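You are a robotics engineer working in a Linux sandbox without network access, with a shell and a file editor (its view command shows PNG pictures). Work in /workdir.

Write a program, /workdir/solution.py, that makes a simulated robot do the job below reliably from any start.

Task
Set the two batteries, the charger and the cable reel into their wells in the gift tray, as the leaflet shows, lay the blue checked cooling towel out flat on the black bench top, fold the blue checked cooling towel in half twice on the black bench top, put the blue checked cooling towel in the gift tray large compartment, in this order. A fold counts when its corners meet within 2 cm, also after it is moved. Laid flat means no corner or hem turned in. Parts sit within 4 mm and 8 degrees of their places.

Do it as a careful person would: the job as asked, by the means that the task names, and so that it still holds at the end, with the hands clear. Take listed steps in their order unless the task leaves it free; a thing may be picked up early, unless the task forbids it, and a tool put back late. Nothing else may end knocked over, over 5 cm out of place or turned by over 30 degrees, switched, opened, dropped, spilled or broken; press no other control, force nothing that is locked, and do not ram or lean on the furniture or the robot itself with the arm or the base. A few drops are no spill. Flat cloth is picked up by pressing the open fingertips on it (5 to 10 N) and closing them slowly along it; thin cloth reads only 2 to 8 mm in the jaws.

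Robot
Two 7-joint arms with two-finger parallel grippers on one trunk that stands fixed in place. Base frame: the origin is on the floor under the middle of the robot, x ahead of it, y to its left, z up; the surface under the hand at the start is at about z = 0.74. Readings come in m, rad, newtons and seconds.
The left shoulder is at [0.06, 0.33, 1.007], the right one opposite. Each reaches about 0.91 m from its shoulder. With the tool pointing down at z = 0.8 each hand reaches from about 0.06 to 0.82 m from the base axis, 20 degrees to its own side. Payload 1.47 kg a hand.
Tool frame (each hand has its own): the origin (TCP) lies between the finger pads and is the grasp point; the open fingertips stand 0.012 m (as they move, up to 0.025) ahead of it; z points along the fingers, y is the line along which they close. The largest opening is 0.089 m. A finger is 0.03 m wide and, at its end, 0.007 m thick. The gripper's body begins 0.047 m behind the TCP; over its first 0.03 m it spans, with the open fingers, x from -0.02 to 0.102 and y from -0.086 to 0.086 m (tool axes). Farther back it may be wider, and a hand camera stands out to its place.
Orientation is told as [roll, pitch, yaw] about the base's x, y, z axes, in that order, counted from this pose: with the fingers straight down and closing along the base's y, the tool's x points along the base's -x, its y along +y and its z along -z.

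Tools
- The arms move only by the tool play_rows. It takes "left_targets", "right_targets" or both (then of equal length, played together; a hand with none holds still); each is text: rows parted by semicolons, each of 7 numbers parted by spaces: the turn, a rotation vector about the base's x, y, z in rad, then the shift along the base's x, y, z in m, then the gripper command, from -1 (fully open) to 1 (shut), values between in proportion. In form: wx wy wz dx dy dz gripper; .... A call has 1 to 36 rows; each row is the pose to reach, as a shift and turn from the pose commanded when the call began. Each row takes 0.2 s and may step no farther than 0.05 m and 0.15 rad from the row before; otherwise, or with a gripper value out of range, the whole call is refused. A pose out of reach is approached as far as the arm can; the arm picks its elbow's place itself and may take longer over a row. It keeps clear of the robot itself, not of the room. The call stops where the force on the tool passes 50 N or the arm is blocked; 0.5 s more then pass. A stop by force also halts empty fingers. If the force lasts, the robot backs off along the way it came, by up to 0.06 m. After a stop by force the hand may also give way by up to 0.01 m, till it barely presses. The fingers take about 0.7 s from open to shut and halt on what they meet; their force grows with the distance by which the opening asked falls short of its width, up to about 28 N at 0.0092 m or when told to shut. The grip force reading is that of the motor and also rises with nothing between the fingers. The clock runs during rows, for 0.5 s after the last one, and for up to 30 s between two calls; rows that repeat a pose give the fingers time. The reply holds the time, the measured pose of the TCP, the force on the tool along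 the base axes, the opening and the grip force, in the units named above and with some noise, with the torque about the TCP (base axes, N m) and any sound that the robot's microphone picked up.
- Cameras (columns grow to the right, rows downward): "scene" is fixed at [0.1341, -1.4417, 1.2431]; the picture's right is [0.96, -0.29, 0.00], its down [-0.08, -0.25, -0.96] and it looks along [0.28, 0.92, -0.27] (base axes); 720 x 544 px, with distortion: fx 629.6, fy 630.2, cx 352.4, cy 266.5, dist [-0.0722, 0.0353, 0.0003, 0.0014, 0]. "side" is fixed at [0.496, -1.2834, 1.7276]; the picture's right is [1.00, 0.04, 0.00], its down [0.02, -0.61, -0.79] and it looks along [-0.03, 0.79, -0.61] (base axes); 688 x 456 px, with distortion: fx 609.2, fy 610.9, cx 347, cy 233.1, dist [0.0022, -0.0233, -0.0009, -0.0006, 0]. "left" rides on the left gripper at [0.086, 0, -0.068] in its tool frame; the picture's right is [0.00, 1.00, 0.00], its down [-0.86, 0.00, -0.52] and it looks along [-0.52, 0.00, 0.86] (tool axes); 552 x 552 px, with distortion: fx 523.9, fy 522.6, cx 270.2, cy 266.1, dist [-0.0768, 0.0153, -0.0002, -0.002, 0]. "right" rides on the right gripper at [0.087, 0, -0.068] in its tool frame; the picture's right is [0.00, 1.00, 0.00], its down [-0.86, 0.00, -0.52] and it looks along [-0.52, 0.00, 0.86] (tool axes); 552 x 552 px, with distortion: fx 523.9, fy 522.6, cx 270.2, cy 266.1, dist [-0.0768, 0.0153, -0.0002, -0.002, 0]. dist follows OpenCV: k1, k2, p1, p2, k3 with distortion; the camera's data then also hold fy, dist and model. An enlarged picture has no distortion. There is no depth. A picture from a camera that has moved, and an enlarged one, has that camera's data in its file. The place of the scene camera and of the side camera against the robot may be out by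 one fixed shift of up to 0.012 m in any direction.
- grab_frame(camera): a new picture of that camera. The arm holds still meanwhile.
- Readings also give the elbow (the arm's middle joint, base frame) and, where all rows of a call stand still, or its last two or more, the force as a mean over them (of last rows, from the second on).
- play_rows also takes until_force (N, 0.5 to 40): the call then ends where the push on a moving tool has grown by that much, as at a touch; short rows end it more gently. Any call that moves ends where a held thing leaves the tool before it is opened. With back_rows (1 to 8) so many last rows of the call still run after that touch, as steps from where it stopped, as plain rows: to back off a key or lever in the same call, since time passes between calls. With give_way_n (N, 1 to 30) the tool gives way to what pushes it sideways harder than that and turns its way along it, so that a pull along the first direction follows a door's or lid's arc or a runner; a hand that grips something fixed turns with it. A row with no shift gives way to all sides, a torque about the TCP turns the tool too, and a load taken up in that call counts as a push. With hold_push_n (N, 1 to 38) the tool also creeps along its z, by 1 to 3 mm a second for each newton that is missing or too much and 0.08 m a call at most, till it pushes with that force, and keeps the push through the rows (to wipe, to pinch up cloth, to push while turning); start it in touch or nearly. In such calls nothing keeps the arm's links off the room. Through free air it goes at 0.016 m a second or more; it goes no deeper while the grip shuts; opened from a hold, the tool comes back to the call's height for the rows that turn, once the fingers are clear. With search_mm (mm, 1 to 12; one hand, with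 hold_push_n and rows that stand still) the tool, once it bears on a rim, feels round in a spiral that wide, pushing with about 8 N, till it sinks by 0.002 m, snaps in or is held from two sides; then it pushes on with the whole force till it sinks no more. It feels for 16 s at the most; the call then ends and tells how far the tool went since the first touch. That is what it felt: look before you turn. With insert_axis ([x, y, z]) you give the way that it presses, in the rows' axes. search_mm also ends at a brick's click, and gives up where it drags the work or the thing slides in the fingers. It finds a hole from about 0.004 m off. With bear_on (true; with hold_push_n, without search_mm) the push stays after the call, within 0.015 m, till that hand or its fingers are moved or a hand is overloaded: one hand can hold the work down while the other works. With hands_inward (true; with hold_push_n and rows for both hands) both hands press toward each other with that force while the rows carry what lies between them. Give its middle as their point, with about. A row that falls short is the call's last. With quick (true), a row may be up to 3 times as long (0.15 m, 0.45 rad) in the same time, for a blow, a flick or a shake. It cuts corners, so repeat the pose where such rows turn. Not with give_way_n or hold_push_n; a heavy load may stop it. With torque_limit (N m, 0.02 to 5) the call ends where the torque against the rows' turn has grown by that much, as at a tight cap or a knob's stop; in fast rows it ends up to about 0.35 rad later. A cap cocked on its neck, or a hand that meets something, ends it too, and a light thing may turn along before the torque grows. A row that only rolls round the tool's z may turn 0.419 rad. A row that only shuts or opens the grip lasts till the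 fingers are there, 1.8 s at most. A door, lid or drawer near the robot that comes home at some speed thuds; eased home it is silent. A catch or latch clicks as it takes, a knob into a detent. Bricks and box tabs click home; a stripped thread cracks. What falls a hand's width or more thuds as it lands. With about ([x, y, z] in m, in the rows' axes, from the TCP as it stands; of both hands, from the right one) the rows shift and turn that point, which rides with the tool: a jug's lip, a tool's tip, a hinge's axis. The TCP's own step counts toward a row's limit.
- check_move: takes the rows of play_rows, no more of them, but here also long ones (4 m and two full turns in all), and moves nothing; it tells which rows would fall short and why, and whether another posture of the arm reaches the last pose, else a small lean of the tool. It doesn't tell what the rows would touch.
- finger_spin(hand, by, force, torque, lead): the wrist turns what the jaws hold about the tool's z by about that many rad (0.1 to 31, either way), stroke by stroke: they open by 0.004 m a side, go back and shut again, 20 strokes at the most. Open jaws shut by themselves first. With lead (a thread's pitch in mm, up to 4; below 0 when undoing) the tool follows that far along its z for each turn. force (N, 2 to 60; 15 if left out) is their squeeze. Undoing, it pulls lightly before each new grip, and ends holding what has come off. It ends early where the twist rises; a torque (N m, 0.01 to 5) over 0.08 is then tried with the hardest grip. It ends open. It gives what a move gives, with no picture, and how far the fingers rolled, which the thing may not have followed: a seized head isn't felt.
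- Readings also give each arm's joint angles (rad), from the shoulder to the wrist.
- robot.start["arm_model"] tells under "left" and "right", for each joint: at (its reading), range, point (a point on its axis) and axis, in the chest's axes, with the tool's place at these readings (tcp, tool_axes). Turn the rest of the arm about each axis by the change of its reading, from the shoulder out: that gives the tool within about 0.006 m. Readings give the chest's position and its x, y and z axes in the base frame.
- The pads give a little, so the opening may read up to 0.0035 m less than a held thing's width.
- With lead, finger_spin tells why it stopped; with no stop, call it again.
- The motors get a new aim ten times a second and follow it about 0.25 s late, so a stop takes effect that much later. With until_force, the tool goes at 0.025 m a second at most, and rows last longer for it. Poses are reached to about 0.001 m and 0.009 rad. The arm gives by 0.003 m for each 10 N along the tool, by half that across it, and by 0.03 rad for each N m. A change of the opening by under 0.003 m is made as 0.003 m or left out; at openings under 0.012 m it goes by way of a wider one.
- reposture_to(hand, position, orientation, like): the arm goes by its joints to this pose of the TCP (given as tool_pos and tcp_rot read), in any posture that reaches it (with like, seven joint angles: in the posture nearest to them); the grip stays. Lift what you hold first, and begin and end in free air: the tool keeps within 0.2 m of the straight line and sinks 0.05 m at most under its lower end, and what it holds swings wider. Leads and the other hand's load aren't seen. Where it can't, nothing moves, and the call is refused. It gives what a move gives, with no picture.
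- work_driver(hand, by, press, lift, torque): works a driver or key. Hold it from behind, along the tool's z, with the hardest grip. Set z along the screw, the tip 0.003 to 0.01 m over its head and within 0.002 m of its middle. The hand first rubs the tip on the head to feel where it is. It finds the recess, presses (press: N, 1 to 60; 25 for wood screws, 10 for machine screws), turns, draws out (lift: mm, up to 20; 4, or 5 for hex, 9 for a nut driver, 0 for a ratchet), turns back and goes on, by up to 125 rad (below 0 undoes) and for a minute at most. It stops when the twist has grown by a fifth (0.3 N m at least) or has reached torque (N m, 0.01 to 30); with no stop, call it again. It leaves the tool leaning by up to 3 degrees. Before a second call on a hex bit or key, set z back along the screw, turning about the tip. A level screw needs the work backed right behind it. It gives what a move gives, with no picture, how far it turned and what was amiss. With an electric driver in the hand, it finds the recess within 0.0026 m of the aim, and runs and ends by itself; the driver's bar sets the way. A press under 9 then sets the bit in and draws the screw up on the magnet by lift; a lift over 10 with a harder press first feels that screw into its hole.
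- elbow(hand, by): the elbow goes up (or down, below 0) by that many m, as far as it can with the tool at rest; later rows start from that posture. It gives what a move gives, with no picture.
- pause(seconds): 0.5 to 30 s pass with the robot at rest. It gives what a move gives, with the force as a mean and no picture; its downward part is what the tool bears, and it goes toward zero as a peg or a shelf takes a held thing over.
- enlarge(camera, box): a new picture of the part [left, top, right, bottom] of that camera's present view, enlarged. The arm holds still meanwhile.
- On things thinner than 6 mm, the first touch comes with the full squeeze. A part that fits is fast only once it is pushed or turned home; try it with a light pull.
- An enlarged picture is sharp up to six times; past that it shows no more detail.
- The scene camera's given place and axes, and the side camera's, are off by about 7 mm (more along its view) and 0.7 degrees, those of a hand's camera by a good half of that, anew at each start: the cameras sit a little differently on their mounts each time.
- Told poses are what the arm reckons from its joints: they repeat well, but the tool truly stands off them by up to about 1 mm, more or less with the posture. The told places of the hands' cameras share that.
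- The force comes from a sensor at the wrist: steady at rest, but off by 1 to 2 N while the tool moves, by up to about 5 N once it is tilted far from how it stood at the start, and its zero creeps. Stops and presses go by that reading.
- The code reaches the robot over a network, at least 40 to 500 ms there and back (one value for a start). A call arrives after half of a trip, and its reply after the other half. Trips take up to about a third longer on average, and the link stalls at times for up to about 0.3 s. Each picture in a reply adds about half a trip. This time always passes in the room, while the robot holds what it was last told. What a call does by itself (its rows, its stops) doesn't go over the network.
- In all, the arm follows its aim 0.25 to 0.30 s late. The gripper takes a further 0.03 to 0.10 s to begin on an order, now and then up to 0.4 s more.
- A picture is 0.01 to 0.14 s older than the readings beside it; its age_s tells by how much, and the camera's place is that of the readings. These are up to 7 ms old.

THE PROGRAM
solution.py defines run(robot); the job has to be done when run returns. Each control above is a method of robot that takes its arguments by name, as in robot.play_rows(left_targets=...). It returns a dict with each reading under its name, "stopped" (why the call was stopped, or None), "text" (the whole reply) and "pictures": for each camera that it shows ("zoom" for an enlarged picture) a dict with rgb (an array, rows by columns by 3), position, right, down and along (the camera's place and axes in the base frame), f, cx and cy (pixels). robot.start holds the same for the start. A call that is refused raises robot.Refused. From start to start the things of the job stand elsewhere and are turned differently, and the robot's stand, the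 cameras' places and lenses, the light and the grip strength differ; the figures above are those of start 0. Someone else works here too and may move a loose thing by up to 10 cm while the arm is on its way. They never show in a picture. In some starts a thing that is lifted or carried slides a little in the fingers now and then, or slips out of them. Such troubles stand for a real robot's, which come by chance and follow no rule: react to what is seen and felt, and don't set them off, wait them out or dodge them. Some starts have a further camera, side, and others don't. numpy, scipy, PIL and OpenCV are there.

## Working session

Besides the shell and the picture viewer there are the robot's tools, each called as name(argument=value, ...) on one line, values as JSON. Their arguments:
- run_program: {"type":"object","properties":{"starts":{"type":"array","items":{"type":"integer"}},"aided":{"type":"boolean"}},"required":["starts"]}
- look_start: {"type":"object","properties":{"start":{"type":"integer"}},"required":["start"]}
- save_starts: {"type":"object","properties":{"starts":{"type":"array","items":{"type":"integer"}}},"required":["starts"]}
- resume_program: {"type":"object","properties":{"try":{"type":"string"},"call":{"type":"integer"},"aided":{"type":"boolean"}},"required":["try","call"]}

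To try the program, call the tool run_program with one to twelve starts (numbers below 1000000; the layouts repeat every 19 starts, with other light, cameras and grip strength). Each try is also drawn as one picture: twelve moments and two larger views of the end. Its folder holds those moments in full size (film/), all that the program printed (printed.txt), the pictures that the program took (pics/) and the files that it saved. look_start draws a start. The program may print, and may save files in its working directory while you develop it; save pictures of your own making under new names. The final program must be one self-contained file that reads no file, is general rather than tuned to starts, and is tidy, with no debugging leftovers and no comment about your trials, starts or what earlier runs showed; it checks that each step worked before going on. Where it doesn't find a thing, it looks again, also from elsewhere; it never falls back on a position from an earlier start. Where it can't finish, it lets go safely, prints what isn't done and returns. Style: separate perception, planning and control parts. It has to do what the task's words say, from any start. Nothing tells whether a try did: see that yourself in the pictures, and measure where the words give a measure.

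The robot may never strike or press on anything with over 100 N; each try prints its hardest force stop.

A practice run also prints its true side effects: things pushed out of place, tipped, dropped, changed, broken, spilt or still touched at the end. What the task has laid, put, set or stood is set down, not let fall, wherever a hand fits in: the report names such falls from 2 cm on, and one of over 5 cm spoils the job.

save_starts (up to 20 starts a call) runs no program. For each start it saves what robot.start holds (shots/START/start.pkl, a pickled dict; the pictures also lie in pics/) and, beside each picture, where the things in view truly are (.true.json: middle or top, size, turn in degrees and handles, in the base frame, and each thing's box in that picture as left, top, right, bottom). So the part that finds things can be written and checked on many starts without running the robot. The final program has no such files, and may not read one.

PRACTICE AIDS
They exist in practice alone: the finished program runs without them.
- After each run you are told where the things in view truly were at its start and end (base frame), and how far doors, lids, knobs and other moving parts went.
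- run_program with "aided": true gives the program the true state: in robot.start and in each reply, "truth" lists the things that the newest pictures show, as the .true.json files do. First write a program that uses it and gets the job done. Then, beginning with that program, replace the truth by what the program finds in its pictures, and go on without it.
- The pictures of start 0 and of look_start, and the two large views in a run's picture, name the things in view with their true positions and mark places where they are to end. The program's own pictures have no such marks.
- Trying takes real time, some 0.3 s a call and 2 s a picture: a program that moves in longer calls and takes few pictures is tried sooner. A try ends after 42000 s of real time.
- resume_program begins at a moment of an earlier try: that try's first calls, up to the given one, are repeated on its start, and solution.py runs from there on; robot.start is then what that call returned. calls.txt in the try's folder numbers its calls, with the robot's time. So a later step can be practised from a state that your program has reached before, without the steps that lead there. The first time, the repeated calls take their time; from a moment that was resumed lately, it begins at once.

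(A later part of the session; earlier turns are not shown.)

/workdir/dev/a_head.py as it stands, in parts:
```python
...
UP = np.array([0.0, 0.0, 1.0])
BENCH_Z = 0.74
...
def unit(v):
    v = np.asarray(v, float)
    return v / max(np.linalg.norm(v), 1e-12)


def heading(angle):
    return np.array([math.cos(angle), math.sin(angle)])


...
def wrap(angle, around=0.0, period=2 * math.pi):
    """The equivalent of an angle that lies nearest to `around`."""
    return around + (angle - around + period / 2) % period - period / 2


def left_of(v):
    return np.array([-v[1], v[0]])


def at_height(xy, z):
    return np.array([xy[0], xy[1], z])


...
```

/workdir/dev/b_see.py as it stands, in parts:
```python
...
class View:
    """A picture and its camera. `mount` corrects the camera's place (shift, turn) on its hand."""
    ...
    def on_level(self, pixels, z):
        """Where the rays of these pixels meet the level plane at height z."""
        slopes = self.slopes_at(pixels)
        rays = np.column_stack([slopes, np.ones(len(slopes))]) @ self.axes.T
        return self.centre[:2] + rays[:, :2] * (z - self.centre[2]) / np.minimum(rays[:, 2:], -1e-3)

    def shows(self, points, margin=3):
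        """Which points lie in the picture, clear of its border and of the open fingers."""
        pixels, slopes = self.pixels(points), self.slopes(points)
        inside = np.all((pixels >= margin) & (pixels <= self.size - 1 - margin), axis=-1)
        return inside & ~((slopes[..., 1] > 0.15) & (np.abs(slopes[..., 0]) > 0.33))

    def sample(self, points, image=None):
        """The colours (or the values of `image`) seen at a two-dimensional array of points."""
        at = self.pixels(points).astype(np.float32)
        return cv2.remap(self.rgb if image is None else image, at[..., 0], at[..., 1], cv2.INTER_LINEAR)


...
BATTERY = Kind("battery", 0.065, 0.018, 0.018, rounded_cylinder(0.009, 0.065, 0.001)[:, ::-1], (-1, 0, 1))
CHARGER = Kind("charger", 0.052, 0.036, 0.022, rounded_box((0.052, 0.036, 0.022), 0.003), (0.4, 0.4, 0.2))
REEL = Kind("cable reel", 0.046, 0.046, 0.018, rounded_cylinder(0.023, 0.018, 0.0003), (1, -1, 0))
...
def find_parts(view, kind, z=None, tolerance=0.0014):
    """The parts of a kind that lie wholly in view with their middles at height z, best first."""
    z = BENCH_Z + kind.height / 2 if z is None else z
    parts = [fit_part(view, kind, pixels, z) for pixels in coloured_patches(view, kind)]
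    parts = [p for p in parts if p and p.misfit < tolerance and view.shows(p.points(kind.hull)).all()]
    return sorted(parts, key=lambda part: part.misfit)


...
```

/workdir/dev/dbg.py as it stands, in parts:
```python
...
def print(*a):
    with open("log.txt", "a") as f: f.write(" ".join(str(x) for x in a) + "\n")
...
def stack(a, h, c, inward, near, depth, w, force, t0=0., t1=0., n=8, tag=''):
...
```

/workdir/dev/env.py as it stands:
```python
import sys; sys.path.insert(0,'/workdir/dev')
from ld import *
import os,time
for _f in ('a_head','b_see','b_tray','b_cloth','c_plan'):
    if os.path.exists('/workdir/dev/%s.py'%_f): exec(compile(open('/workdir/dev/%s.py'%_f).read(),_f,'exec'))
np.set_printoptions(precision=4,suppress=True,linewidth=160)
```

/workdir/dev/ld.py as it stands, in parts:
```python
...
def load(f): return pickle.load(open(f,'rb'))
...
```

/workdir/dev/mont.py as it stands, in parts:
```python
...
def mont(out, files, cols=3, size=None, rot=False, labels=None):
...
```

View /workdir/v/a.jpg

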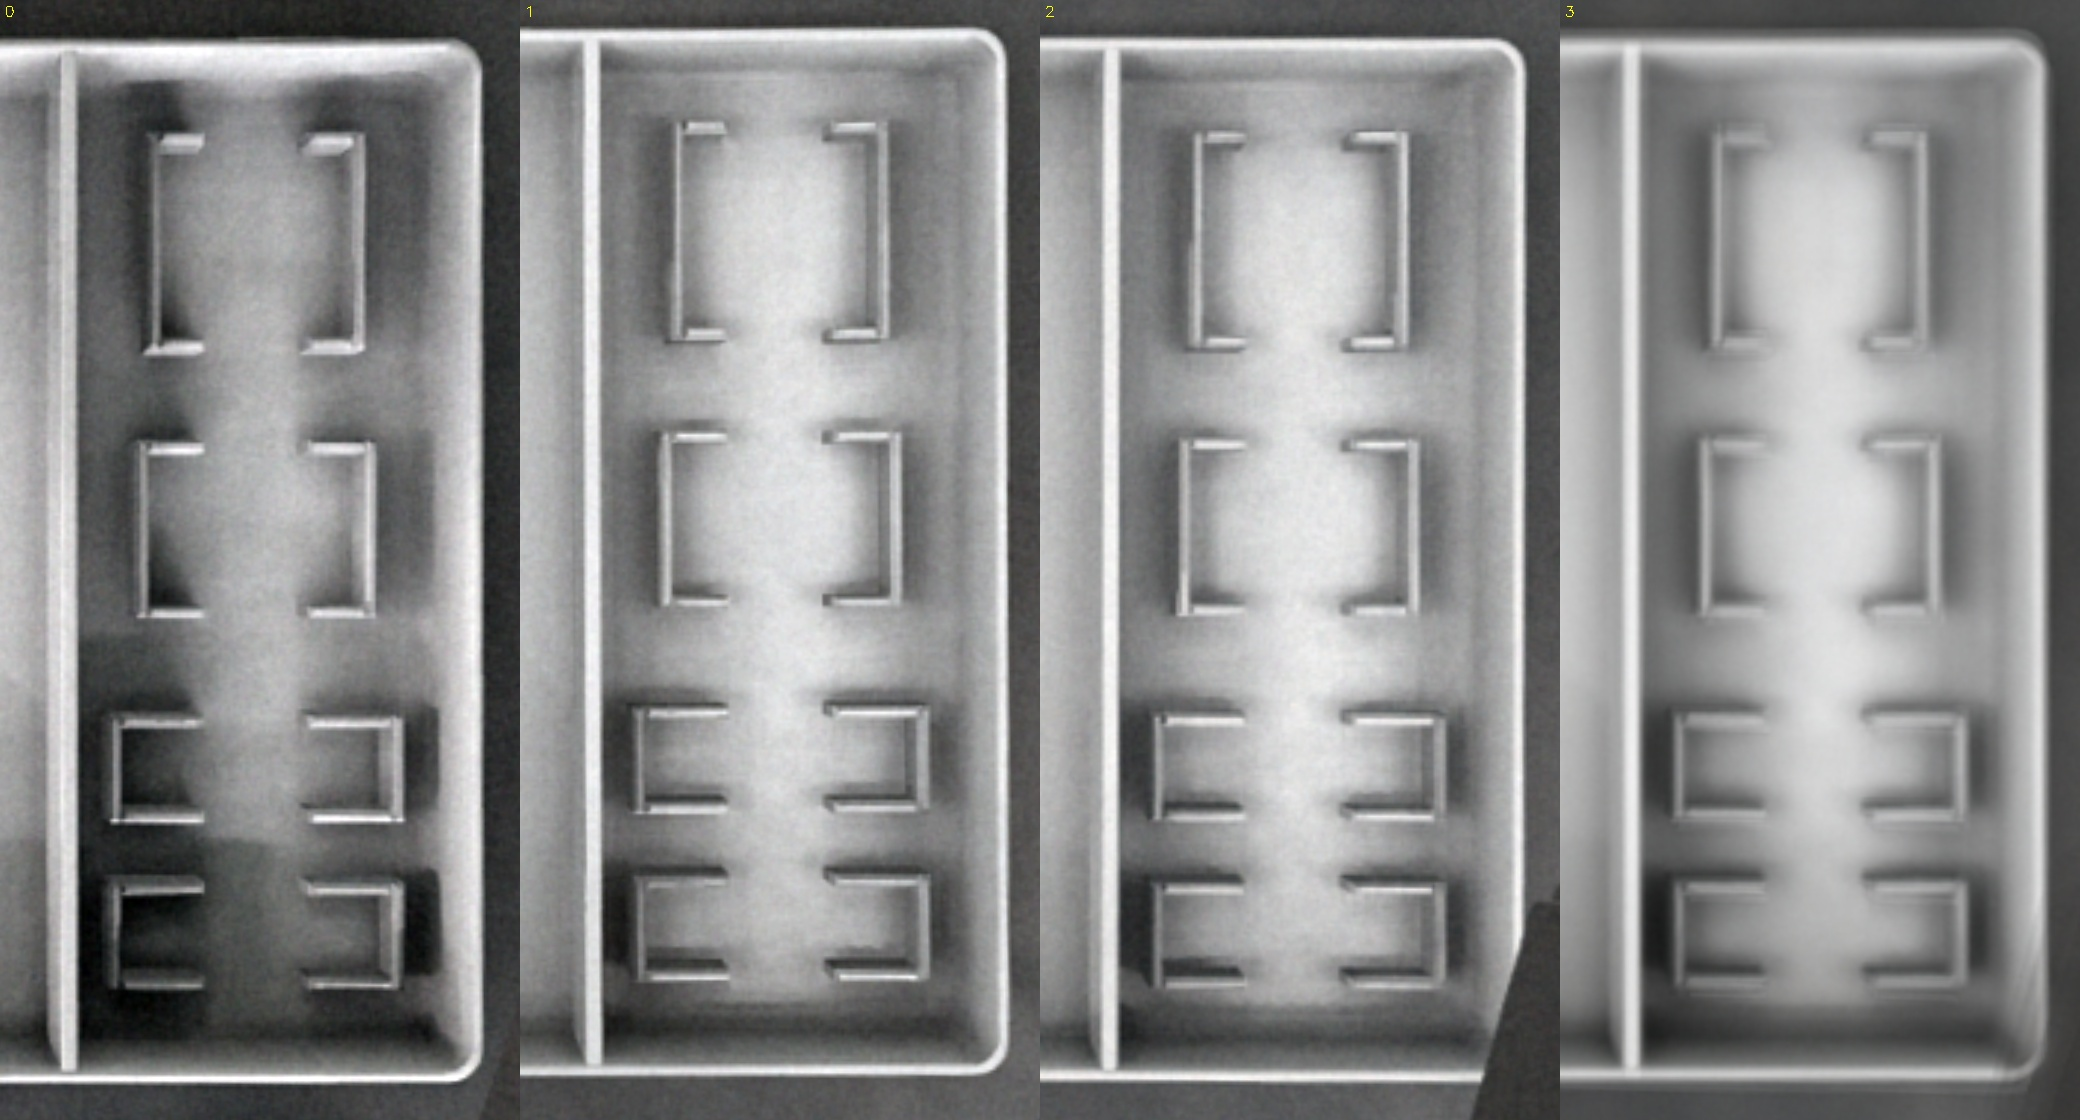

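```bash
cd /workdir/dev && cat > b_tray.py <<'E'


# ---------------------------------------------------------------- perception: the tray

TRAY_HALF = np.array([0.125, 0.15])
TRAY_FLOOR, TRAY_RIM, WELL_RIM = BENCH_Z + 0.004, BENCH_Z + 0.03, BENCH_Z + 0.014
DIVIDER_Y, WELLS_Y = -0.0505, -0.1
WELLS = ((BATTERY, -0.092), (BATTERY, -0.051), (CHARGER, 0.008), (REEL, 0.079))


def tray_edges():
    """Points on the tray's sharp edges and the level normals there, in the tray's own frame."""
    lines = [((x, -0.135), (x, 0.135), TRAY_RIM) for x in (-TRAY_HALF[0], TRAY_HALF[0])]
    lines += [((-0.11, y), (0.11, y), TRAY_RIM)
              for y in (-TRAY_HALF[1], TRAY_HALF[1], DIVIDER_Y - 0.0015, DIVIDER_Y + 0.0015)]
    points, normals = [], []
    for a, b, z in lines:
        a, b = np.array(a), np.array(b)
        for xy in np.linspace(a, b, max(2, round(np.linalg.norm(b - a) / 0.004))):
            points.append(at_height(xy, z))
            normals.append(at_height(left_of(unit(b - a)), 0.0))
    return np.array(points), np.array(normals)


@dataclass
class Tray:
    """Where the tray stands. Its x axis runs along the row of wells, away from the robot."""
    centre: np.ndarray
    yaw: float
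    quality: float = 0.0

    def points(self, local):
        return at_height(self.centre, 0.0) + np.asarray(local) @ Rotation.from_rotvec(self.yaw * UP).as_matrix().T

    def local(self, xy):
        return (np.asarray(xy)[..., :2] - self.centre) @ np.column_stack([heading(self.yaw), left_of(heading(self.yaw))])


def refine_tray(view, tray, reach):
    """The tray's pose, up to `reach` off the given one, that puts its edges on those of the picture."""
    local, normals = tray_edges()
    step = reach / 20
    offsets = np.arange(-44, 45) * step
    probes = tray.points(local[:, None] + offsets[:, None] * normals[:, None])
    seen = view.shows(probes[:, 24:65:20]).all(axis=1)
    if min(np.abs(normals[seen]).sum(axis=0)[:2]) < 8:
        return replace(tray, quality=0.0)
    light = np.log(view.rgb.mean(axis=2) + 25)
    slope = np.abs(ndimage.gaussian_filter1d(view.sample(probes[seen], light), 1.5, axis=1, order=1))
    slope /= slope.max(axis=1, keepdims=True) + 0.003
    local, normals = local[seen], normals[seen]
    pivot = local[:, :2].mean(axis=0)
    arms = local[:, :2] - pivot
    levers = np.column_stack([normals[:, :2], (normals[:, 1] * arms[:, 0] - normals[:, 0] * arms[:, 1]) / 0.2])
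    best = np.zeros(3)
    for spacing, count in ((2.0, 10), (0.3, 6)):
        trials = best + spacing * np.array(list(itertools.product(range(-count, count + 1), repeat=3)))
        at = np.clip(44 + trials @ levers.T, 0, 87.99)
        low, rows = at.astype(int), np.arange(len(levers))
        scores = (slope[rows, low] * (1 + low - at) + slope[rows, low + 1] * (at - low)).mean(axis=1)
        best = trials[scores.argmax()]
    turn = best[2] * step / 0.2
    shift = best[:2] * step - turn * left_of(pivot)
    return Tray(tray.points(at_height(shift, 0.0))[:2], tray.yaw + turn, float(scores.max()))


def find_tray(view):
    """Searches a picture for the tray's light rim and divider. None if it is not there."""
    cell, half = 0.003, 130
    middle = view.on_level(view.middle, TRAY_RIM)[0]
    grid = np.stack(np.meshgrid(*[(np.arange(2 * half + 1) - half) * cell] * 2, indexing="ij"), axis=-1) + middle
    grid = np.dstack([grid, np.full(grid.shape[:2], TRAY_RIM)])
    light = cv2.GaussianBlur(view.sample(grid, np.log(cv2.blur(view.rgb.mean(axis=2), (3, 3)) + 25)), (0, 0), 0.7)
    slopes = [np.clip(np.gradient(light, axis=k), -0.08, 0.08) * view.shows(grid, 8) for k in (0, 1)]
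    local, normals = tray_edges()
    inward = -normals * np.sign(np.sum(normals[:, :2] * local[:, :2], axis=1))[:, None]
    inward[np.abs(local[:, 1] - DIVIDER_Y - 0.0015) < 1e-6] *= -1
    best = (0.0, None)
    for yaw in np.arange(-0.6, 0.61, 0.025):
        turned = Tray(np.zeros(2), yaw)
        cells = tuple(np.round(turned.points(local)[:, :2] / cell).astype(int).T + 70)
        score = 0.0
        for k in (0, 1):
            kernel = np.zeros((141, 141), np.float32)
            np.add.at(kernel, cells, turned.points(inward)[:, k])
            score = score + cv2.filter2D(slopes[k].astype(np.float32), -1, kernel, borderType=cv2.BORDER_CONSTANT)
        if score.max() > best[0]:
            best = (score.max(), Tray(grid[np.unravel_index(score.argmax(), score.shape)][:2], yaw))
    return best[1] and refine_tray(view, refine_tray(view, best[1], 0.01), 0.005)
E
cat > t2.py <<'E'
from env import *
M=pickle.load(open('mounts.pkl','rb'))
R=[]
for d in sorted(glob.glob('/workdir/runs/020_start*')):
    k=d.split('t')[-1]
    if (k,'right') not in M: continue
    for f in [d+'/snap_000_rightS.pkl',glob.glob(d+'/snap*T.pkl')[0],d+'/snap_001_leftS.pkl']:
        p=load(f); v=View(p,M[k,'right'])
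        if 'left' not in f: c=np.array([t for t in p['truth'] if t['name']=='gift tray'][0]['centre'])
        t0=time.time(); t=find_tray(v)
        print(k,f[-5],((t.centre-c[:2])*1000).round(1),'%.2f q %.2f t %.1f'%(math.degrees(t.yaw),t.quality,time.time()-t0),end=' | ')
        if 'T' in f[-5]: R.append((v,t))
    print()
ims=[]
for z in (.750,.754,.758):
    g=np.arange(-.14,.14,.00025); gy=np.arange(-.035,-.165,-.00025)
    X,Y=np.meshgrid(-g,gy,indexing='ij'); a=[]
    for v,t in R:
        im=v.sample(t.points(np.stack([X,Y,X*0+z],-1))); a.append(np.clip(im/np.percentile(im,99)*240,0,255))
    ims.append(np.mean(a,0)[...,::-1].astype(np.uint8))
mont('/workdir/v/a.jpg',ims,3)
for f in sorted(glob.glob('/workdir/runs/020_start6/snap*')): print([(t['centre'],t['yaw']) for t in load(f)['truth'] if 'reel' in t['name']],end='')
E
python3 t2.py
```

```text
Traceback (most recent call last):
  File "/workdir/dev/t2.py", line 9, in <module>
    if 'left' not in f: c=np.array([t for t in p['truth'] if t['name']=='gift tray'][0]['centre'])
                                   ~~~~~~~~~~~~~~~~~~~~~~~~~~~~~~~~~~~~~~~~~~~~~~~~~^^^
IndexError: list index out of range
```

View /workdir/v/a.jpg

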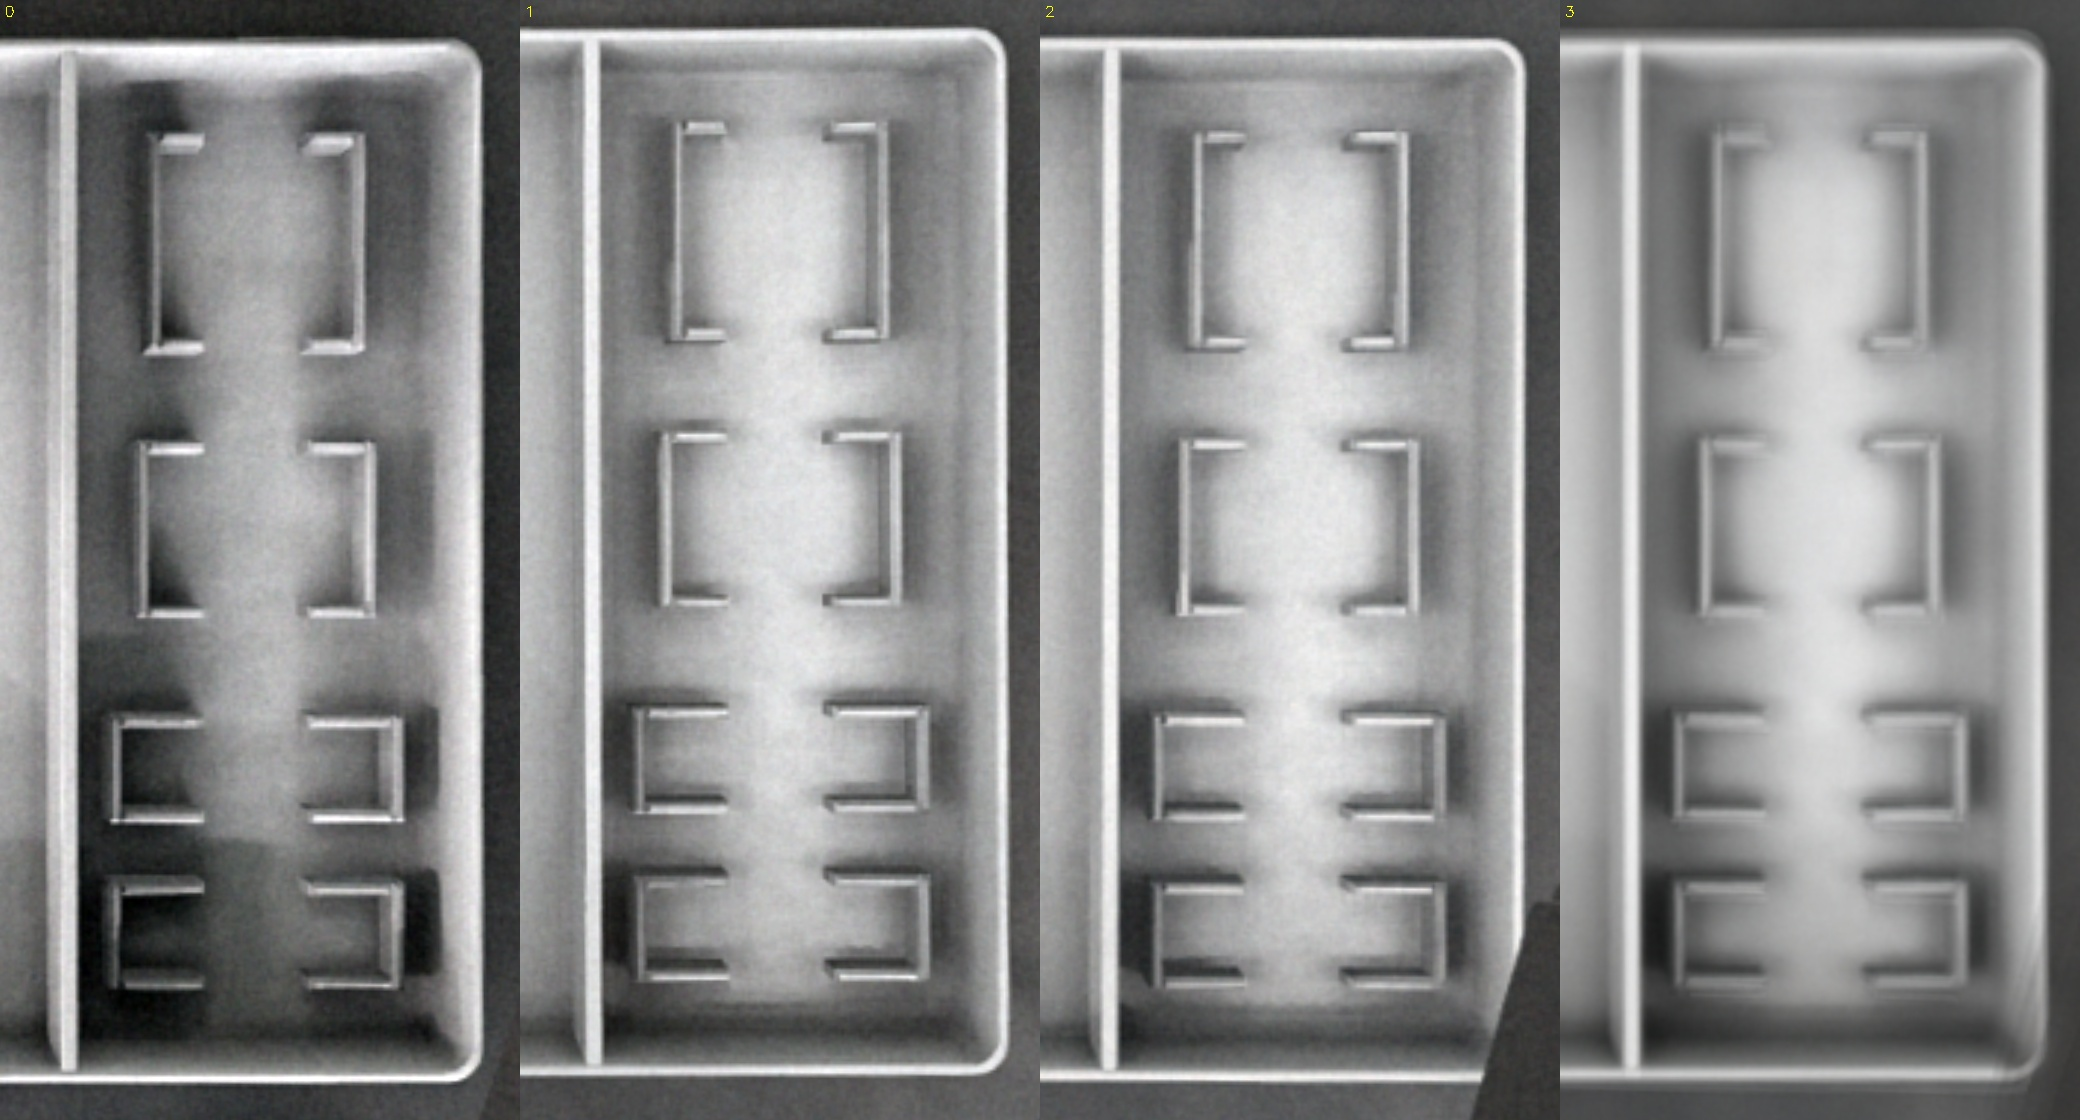

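```bash
cd /workdir/dev && sed -i "s/if 'left' not in f: c=np.array(\[t for t in p\['truth'\]/c=np.array([t for t in load(glob.glob(d+'\/snap*T.pkl')[0])['truth']/" t2.py && python3 t2.py
```

```text
0 S [ 0.4 -0.2] 0.06 q 0.63 t 0.8 | 0 T [-0.7  0.3] 0.11 q 0.52 t 0.7 | 0 S [-93.1 547. ] -0.13 q 0.33 t 0.7 | 
1 S [ 2.2 -0. ] 0.17 q 0.83 t 0.8 | 1 T [ 2.1 -0. ] 0.21 q 0.75 t 0.7 | 1 S [-362.2  656. ] -0.04 q 0.52 t 0.6 | 
12 S [ 0.5 -0.2] -0.13 q 0.81 t 0.8 | 12 T [0.3 0. ] 0.00 q 0.58 t 0.7 | 12 S [112.9 635.5] -32.11 q 0.26 t 0.6 | 
16 S [2.  0.3] 0.00 q 0.77 t 0.7 | 16 T [2.1 0.3] -0.02 q 0.82 t 0.7 | 16 S [-97.8 627. ] 0.13 q 0.31 t 0.7 | 
18 S [-2.4 -1.7] -0.53 q 0.77 t 0.7 | 18 T [-1.4 -1. ] -0.49 q 0.69 t 0.8 | 18 S [-109.9  760.5] -1.15 q 0.45 t 0.8 | 
3 S [0.1 0.4] 0.00 q 0.77 t 0.8 | 3 T [0.3 0.5] 0.00 q 0.65 t 0.8 | 3 S [-165.4  525.7] -3.90 q 0.23 t 0.6 | 
4 S [-1.3 -1.2] 0.20 q 0.85 t 0.7 | 4 T [-0.9 -1.1] 0.17 q 0.62 t 0.7 | 4 S [-102.   543.3] 0.24 q 0.34 t 0.8 | 
6 S [-3.  -0.4] 0.34 q 0.60 t 0.8 | 6 T [-2.  -2.8] 0.37 q 0.47 t 0.8 | 6 S [-118.2  475.4] -0.32 q 0.38 t 0.8 | 
7 S [1.  0.9] 0.04 q 0.71 t 0.9 | 7 T [-0.1  0.1] 0.09 q 0.51 t 0.8 | 7 S [-105.6  560.7] 0.20 q 0.31 t 0.8 | 
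9 S [-0.1 -1.4] 0.17 q 0.66 t 0.7 | 9 T [-0.9 -1.2] 0.06 q 0.48 t 0.6 | 9 S [-113.2  484.7] -0.06 q 0.42 t 0.6 | 
[([0.473, 0.092, 0.749], -98.0)][([0.473, 0.092, 0.749], -98.0)][([0.473, 0.092, 0.749], -98.0)][([0.473, 0.092, 0.749], -98.0)][([0.531, 0.118, 0.749], -101.0)][([0.554, 0.127, 0.749], -104.0)][([0.554, 0.127, 0.749], -104.0)][([0.554, 0.127, 0.749], -104.0)][([0.554, 0.127, 0.749], -104.0)][([0.554, 0.127, 0.749], -104.0)][([0.554, 0.127, 0.749], -104.0)][([0.554, 0.127, 0.749], -104.0)][([0.554, 0.127, 0.749], -104.0)][([0.554, 0.127, 0.749], -104.0)][([0.554, 0.127, 0.749], -104.0)][([0.554, 0.127, 0.749], -104.0)][([0.554, 0.127, 0.749], -104.0)][([0.554, 0.127, 0.749], -104.0)][([0.554, 0.127, 0.749], -104.0)][([0.554, 0.127, 0.749], -104.0)]
```

```bash
cd /workdir/dev && cat > t3.py <<'E'
from env import *
from scipy.signal import find_peaks
M=pickle.load(open('mounts.pkl','rb'))
R={'T':[],'S':[]}
for d in sorted(glob.glob('/workdir/runs/020_start*')):
    k=d.split('t')[-1]
    if (k,'right') not in M or k=='6': continue
    for f in [d+'/snap_000_rightS.pkl',glob.glob(d+'/snap*T.pkl')[0]]:
        p=load(f); v=View(p,M[k,'right']); R[f[-5]].append((v,find_tray(v)))
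def prof(key,z,xs,ys,ax):
    X,Y=np.meshgrid(xs,ys,indexing='ij'); a=[]
    for v,t in R[key]:
        im=v.sample(t.points(np.stack([X,Y,X*0+z],-1))).mean(2); a.append(np.log(im.mean(ax)))
    a=np.mean(a,0); a=a-ndimage.gaussian_filter1d(a,20); pk=find_peaks(a,height=0.04,distance=12)[0]
    return ((xs if ax==1 else ys)[pk]*1000).round(1)
for key in 'TS':
  print(key,np.mean([t.local(v.centre) for v,t in R[key]],0), np.mean([v.centre[2] for v,t in R[key]]))
  for z in (.750,.754,.758):
    print(z,'x',prof(key,z,np.arange(-.13,.13,.0002),np.r_[np.arange(-.084,-.079,.001),np.arange(-.121,-.116,.001)],1))
    print('   y',*[prof(key,z,np.arange(x-.006,x+.006,.001),np.arange(-.145,-.056,.0002),0) for x in (-.092,-.051,.008,.079)])
E
python3 t3.py
```

```text
T [0.0003 0.0005] 1.1355722791174498
0.75 x [-129.6 -110.2 -106.8  -97.4  -83.   -74.2  -64.6  -56.   -40.6  -32.   -12.8   -4.8   29.    37.    55.   106.8  129.4]
   y [-135.8 -122.8  -74.4  -64.8] [-136.   -64.8] [-142.  -129.2  -82.6  -71.8] [-126.2  -84.8  -75.   -63. ]
0.754 x [-128.2 -109.  -105.8  -96.4  -82.   -73.4  -64.   -55.4  -40.   -31.6  -12.6   -4.8   28.8   36.6   54.4  105.6  128. ]
   y [-134.4 -121.4  -73.8  -64. ] [-134.6  -64.2] [-140.4 -127.8  -81.8  -71. ] [-125.   -84.   -74.2  -62.4]
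0.758 x [-126.8 -107.8 -104.6  -95.4  -81.2  -72.6  -63.2  -54.8  -39.6  -31.2  -12.4   -4.8   28.4   53.8  104.6  126.8]
   y [-133.   -73.   -63.4] [-133.2  -63.4] [-138.2 -126.4 -114.8  -80.8  -70.2  -56.4] [-123.6 -112.2  -83.2  -73.4  -61.8]
S [-0.0297 -0.0336] 1.2954730016856435
0.75 x [-128.  -125.  -106.2  -97.4  -94.   -82.6  -64.4  -54.4  -40.6  -13.    28.8   54.8  106.4  127.2]
   y [-135.6  -75.2  -65. ] [-144.6 -135.2  -64.8] [-128.2  -71.8  -59.8] [-125.4  -74.6  -59.8]
0.754 x [-125.  -105.8  -96.4  -82.   -64.   -53.8  -40.4  -12.8   28.4   40.8   54.2  105.6  126.4]
   y [-75.  -64.6] [-64.6] [-71.4 -58.2] [-144.  -125.   -74.2]
0.758 x [-124.8 -105.   -96.2  -81.8  -63.8  -53.2  -40.2  -13.    28.2   41.2   53.6  104.6  125.6]
   y [-74.8 -64.2] [-64.4] [-70.8 -56.6] [-124.4  -74.   -61.4]/workdir/dev/t3.py:13: RuntimeWarning: divide by zero encountered in log
  im=v.sample(t.points(np.stack([X,Y,X*0+z],-1))).mean(2); a.append(np.log(im.mean(ax)))
/workdir/dev/t3.py:14: RuntimeWarning: invalid value encountered in subtract
  a=np.mean(a,0); a=a-ndimage.gaussian_filter1d(a,20); pk=find_peaks(a,height=0.04,distance=12)[0]
```

```bash
cd /workdir
python3 - <<'E'
import json,glob,numpy as np
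for s in range(19):
    T={}
    for f in glob.glob('shots/%d/**/*.true.json'%s,recursive=True):
        d=json.load(open(f)); d=d if isinstance(d,list) else d.get('things',d)
        for t in d: T[t['name']+(str(t['centre']) if 'batt' in t['name'] else '')]=t
    c=np.array(T['gift tray']['centre']); L=T.get('leaflet')
    out=''
    if L:
        y=np.radians(L['yaw']); u=np.array([np.cos(y),np.sin(y)]); n=np.array([-u[1],u[0]]); foot=np.array(L['centre'][:2])-n*L['size'][1]/2
        out='leaf %s %d foot %s %s'%((np.array(L['centre'])-c)[:2].round(2),L['yaw'],(foot-u*L['size'][0]/2-c[:2]).round(3),(foot+u*L['size'][0]/2-c[:2]).round(3))
    print(s,c[:2],out,*[k[:6].replace('gift ','')[0]+str((np.array(t['centre'])-c)[:2].round(2).tolist()).replace(' ','') for k,t in T.items() if k[:6] in('gift b','charge','cable ')], [k for k in T if k[:4] not in ('gift','char','cabl','blue','blac','leaf')])
E
```

```text
0 [ 0.46 -0.29] leaf [ 0.27 -0.02] -87 foot [0.167 0.186] [ 0.189 -0.234] b[-0.18,0.3] b[-0.2,0.02] c[-0.2,-0.12] c[-0.03,0.26] []
1 [ 0.61 -0.34]  b[-0.07,0.24] b[-0.21,0.08] c[-0.19,-0.07] c[-0.1,0.41] []
2 [ 0.61 -0.34]  b[-0.12,0.38] b[-0.19,0.12] c[-0.19,-0.04] c[-0.03,0.24] []
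3 [ 0.51 -0.19] leaf [0.34 0.06] -93 foot [0.254 0.278] [ 0.232 -0.142] b[-0.22,0.02] b[-0.19,0.15] c[-0.2,-0.16] c[-0.2,0.27] []
4 [ 0.51 -0.24] leaf [ 0.29 -0.  ] -78 foot [0.147 0.184] [ 0.234 -0.226] b[-0.13,0.37] b[-0.19,0.16] c[-0.08,-0.21] c[-0.08,0.24] []
5 [ 0.51 -0.19]  b[-0.19,0.08] b[-0.18,-0.02] c[-0.11,-0.21] c[-0.16,0.22] []
6 [ 0.51 -0.19] leaf [0.26 0.05] -93 foot [0.175 0.261] [ 0.153 -0.159] b[-0.02,0.41] b[-0.19,0.15] c[-0.19,-0.07] c[-0.04,0.28] []
7 [ 0.46 -0.29] leaf [0.32 0.05] -100 foot [0.261 0.273] [ 0.188 -0.141] b[-0.05,0.41] b[-0.2,0.02] c[-0.08,-0.21] c[-0.18,0.21] []
8 [ 0.56 -0.34]  b[-0.17,0.16] b[-0.12,0.34] c[-0.19,-0.05] c[-0.04,0.3] []
9 [ 0.46 -0.19] leaf [0.29 0.15] -86 foot [0.175 0.353] [ 0.204 -0.066] b[-0.11,0.32] b[-0.2,0.13] c[-0.17,-0.05] c[-0.07,0.21] []
10 [ 0.51 -0.24]  b[-0.23,-0.01] b[-0.11,-0.22] c[-0.17,-0.04] c[-0.1,0.33] []
11 [ 0.56 -0.29]  b[-0.07,0.28] b[-0.21,-0.02] c[-0.2,-0.13] c[-0.15,0.34] []
12 [ 0.56 -0.29] leaf [0.27 0.1 ] -83 foot [0.15  0.294] [ 0.201 -0.123] b[-0.22,0.02] b[-0.14,0.21] c[-0.19,-0.1] c[-0.18,0.35] []
13 [ 0.51 -0.24] leaf [0.27 0.04] -87 foot [0.16  0.248] [ 0.182 -0.172] b[-0.06,0.31] b[-0.17,0.4] c[-0.17,-0.19] c[0.02,0.35] []
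14 [ 0.56 -0.24]  b[-0.03,0.38] b[-0.16,0.24] c[-0.21,-0.12] c[-0.19,0.13] []
15 [ 0.51 -0.24]  b[-0.17,0.34] b[-0.21,0.2] c[-0.18,-0.13] c[-0.05,0.24] []
16 [ 0.46 -0.34] leaf [0.29 0.02] -80 foot [0.155 0.205] [ 0.228 -0.209] b[-0.21,0.14] b[-0.18,0.05] c[-0.19,-0.13] c[-0.19,0.28] []
17 [ 0.46 -0.24] leaf [0.28 0.06] -95 foot [0.206 0.275] [ 0.17  -0.144] b[-0.2,-0.2] b[-0.09,0.23] c[-0.18,-0.06] c[-0.19,0.16] []
18 [ 0.56 -0.49]  b[0.02,0.29] b[-0.21,0.09] c[-0.18,0.01] c[-0.11,0.23] []
```

```bash
cd /workdir/dev && cat >> b_see.py <<'E'


def end_face(view, part):
    """Colours on the end of a part that faces the camera, and which end (+1 or -1) that is."""
    end = math.copysign(1, (view.centre - part.p)[:2] @ heading(part.yaw))
    up, across = np.meshgrid(np.linspace(-0.006, 0.006, 49), np.linspace(-0.0075, 0.0075, 61), indexing="ij")
    local = np.dstack([np.full(up.shape, end * part.kind.length / 2), across, up])
    return view.sample(part.points(local)), end
E
cat > t4.py <<'E'
from env import *
M=pickle.load(open('mounts.pkl','rb'))
ims=[];lab=[]
for d in sorted(glob.glob('/workdir/runs/020_start*')):
    k=d.split('t')[-1]; out=[]
    for f in sorted(glob.glob(d+'/snap*H.pkl')):
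        p=load(f); v=View(p,M[k,'right']); at=p['pose']['right']['p']
        t=min([t for t in p['truth'] if t['name'][:6] in('gift b','charge','cable ')],key=lambda t:np.linalg.norm(t['centre'][:2]-at[:2]))
        kind={'g':BATTERY,'c':CHARGER}[t['name'][0]] if 'reel' not in t['name'] else REEL
        ps=[q for q in find_parts(v,kind,tolerance=.01) if np.linalg.norm(q.p-t['centre'])<.03]
        if not ps: out.append('MISS'+kind.name); continue
        q=ps[0]; ty=math.radians(t['yaw'])+(math.pi/2 if kind is BATTERY else 0)
        out.append('%s %s %.1f mf %.2f'%(kind.name[:2],((q.p-t['centre'])[:2]*1000).round(1),0 if kind is REEL else math.degrees(wrap(q.yaw-ty,0,math.pi)),q.misfit*1000))
        if kind is not REEL:
            im,e=end_face(v,q); ims.append(np.clip(im[::-1,:,::-1],0,255).astype(np.uint8)); lab.append(k+(' +' if e*math.cos(q.yaw-ty)>0 else ' -'))
    print(k,' | '.join(out))
mont('/workdir/v/a.jpg',ims,10,120,labels=lab)
for d in sorted(glob.glob('/workdir/runs/020_start*')):
    k=d.split('t')[-1]; out=[]
    for f in sorted(glob.glob(d+'/snap*S.pkl')):
        p=load(f); v=View(p)
        for kind in (BATTERY,CHARGER,REEL):
            for q in find_parts(v,kind,tolerance=.003):
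                e=min([np.linalg.norm(q.p-t['centre']) for t in p['truth'] if kind.name in t['name']]+[9])
                out.append('%s%.1f%s'%(kind.name[:2],q.misfit*1000,'' if e<.02 else '!'+str(q.p[:2].round(2))))
        out.append('|')
    print(k,*out)
E
python3 t4.py
```

```text
0 ba [-0.4  0.5] 0.0 mf 0.15 | ba [-0.3  1.8] -0.3 mf 0.17 | ch [-0.7  0.8] -0.5 mf 0.56 | ca [-0.2  0.6] 0.0 mf 0.08
1 ba [1.  0.7] 0.3 mf 0.10 | ba [1.2 0.6] 0.2 mf 0.12 | ch [0.8 0.1] -0.6 mf 0.97 | ca [1.7 0.1] 0.0 mf 0.07
12 ba [0.8 0.5] -0.4 mf 0.13 | ba [0.6 0.7] -0.1 mf 0.12 | ch [0.1 1.1] -1.4 mf 1.61 | ca [1.  0.6] 0.0 mf 0.05
16 ba [1.8 1. ] 0.1 mf 0.10 | ba [1.6 0.4] -0.4 mf 0.11 | ch [0.9 0.2] 0.8 mf 1.51 | ca [1.8 0.5] 0.0 mf 0.06
18 ba [-0.8 -0.9] -0.1 mf 0.09 | ba [-0.9 -0.1] -0.7 mf 0.10 | ch [-0.5 -0.6] 0.3 mf 1.55 | ca [-1.1 -0.5] 0.0 mf 0.08
3 ba [0.7 1. ] -0.5 mf 0.15 | ba [0.3 1.5] 0.2 mf 0.10 | ch [-0.   1.8] -0.7 mf 1.11 | ca [0.1 0.9] 0.0 mf 0.05
4 ba [-1.5 -0.7] -0.2 mf 0.16 | ba [-0.9 -0.3] 0.3 mf 0.25 | ch [-2.   0.5] 0.3 mf 0.93 | ca [-1. -0.] 0.0 mf 0.08
6 ba [ 0.9 -0. ] 0.2 mf 0.33 | ba [ 0.9 -0.2] 0.1 mf 0.39 | ch [ 0.7 -0.1] 1.2 mf 1.50 | MISScable reel
7 ba [0.6 0.3] 0.1 mf 0.15 | ba [1.1 0.6] -0.1 mf 0.13 | ch [-0.5 -0.1] -1.0 mf 1.41 | ca [0.3 0.4] 0.0 mf 0.06
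9 ba [-0.1 -0.7] 0.2 mf 0.20 | ba [-0.8 -0.3] -0.4 mf 0.20 | ch [-1.6  2.5] -1.1 mf 1.72 | ca [-0.2 -0.6] 0.0 mf 0.12
0 ba0.4 ch1.1 | | ba0.4 ca0.3 |
1 ba0.3 ba0.3 ch0.4 | ca0.4 | ba0.3 ca0.3 |
12 ba0.2 ch0.8 | | ba0.2 ca0.2 |
16 ba0.2 ba0.3 ch1.2 | | ca0.3 |
18 ba0.2 ba0.2 ca0.2 | | ba0.2 ca0.2 |
3 ch0.9 | | ba0.3 ca0.3 |
4 ch0.6 ch2.6![ 0.69 -0.1 ] | ba0.3 | ba0.3 ca0.4 |
6 ch1.0 ch2.5![ 0.58 -0.16] | ba0.3 ca0.5 | ba0.3 ca0.3 |
7 ba0.2 | ba0.3 | ba0.3 ca0.4 |
9 ch1.4 | ba0.3 | ba0.3 ca0.3 |
```

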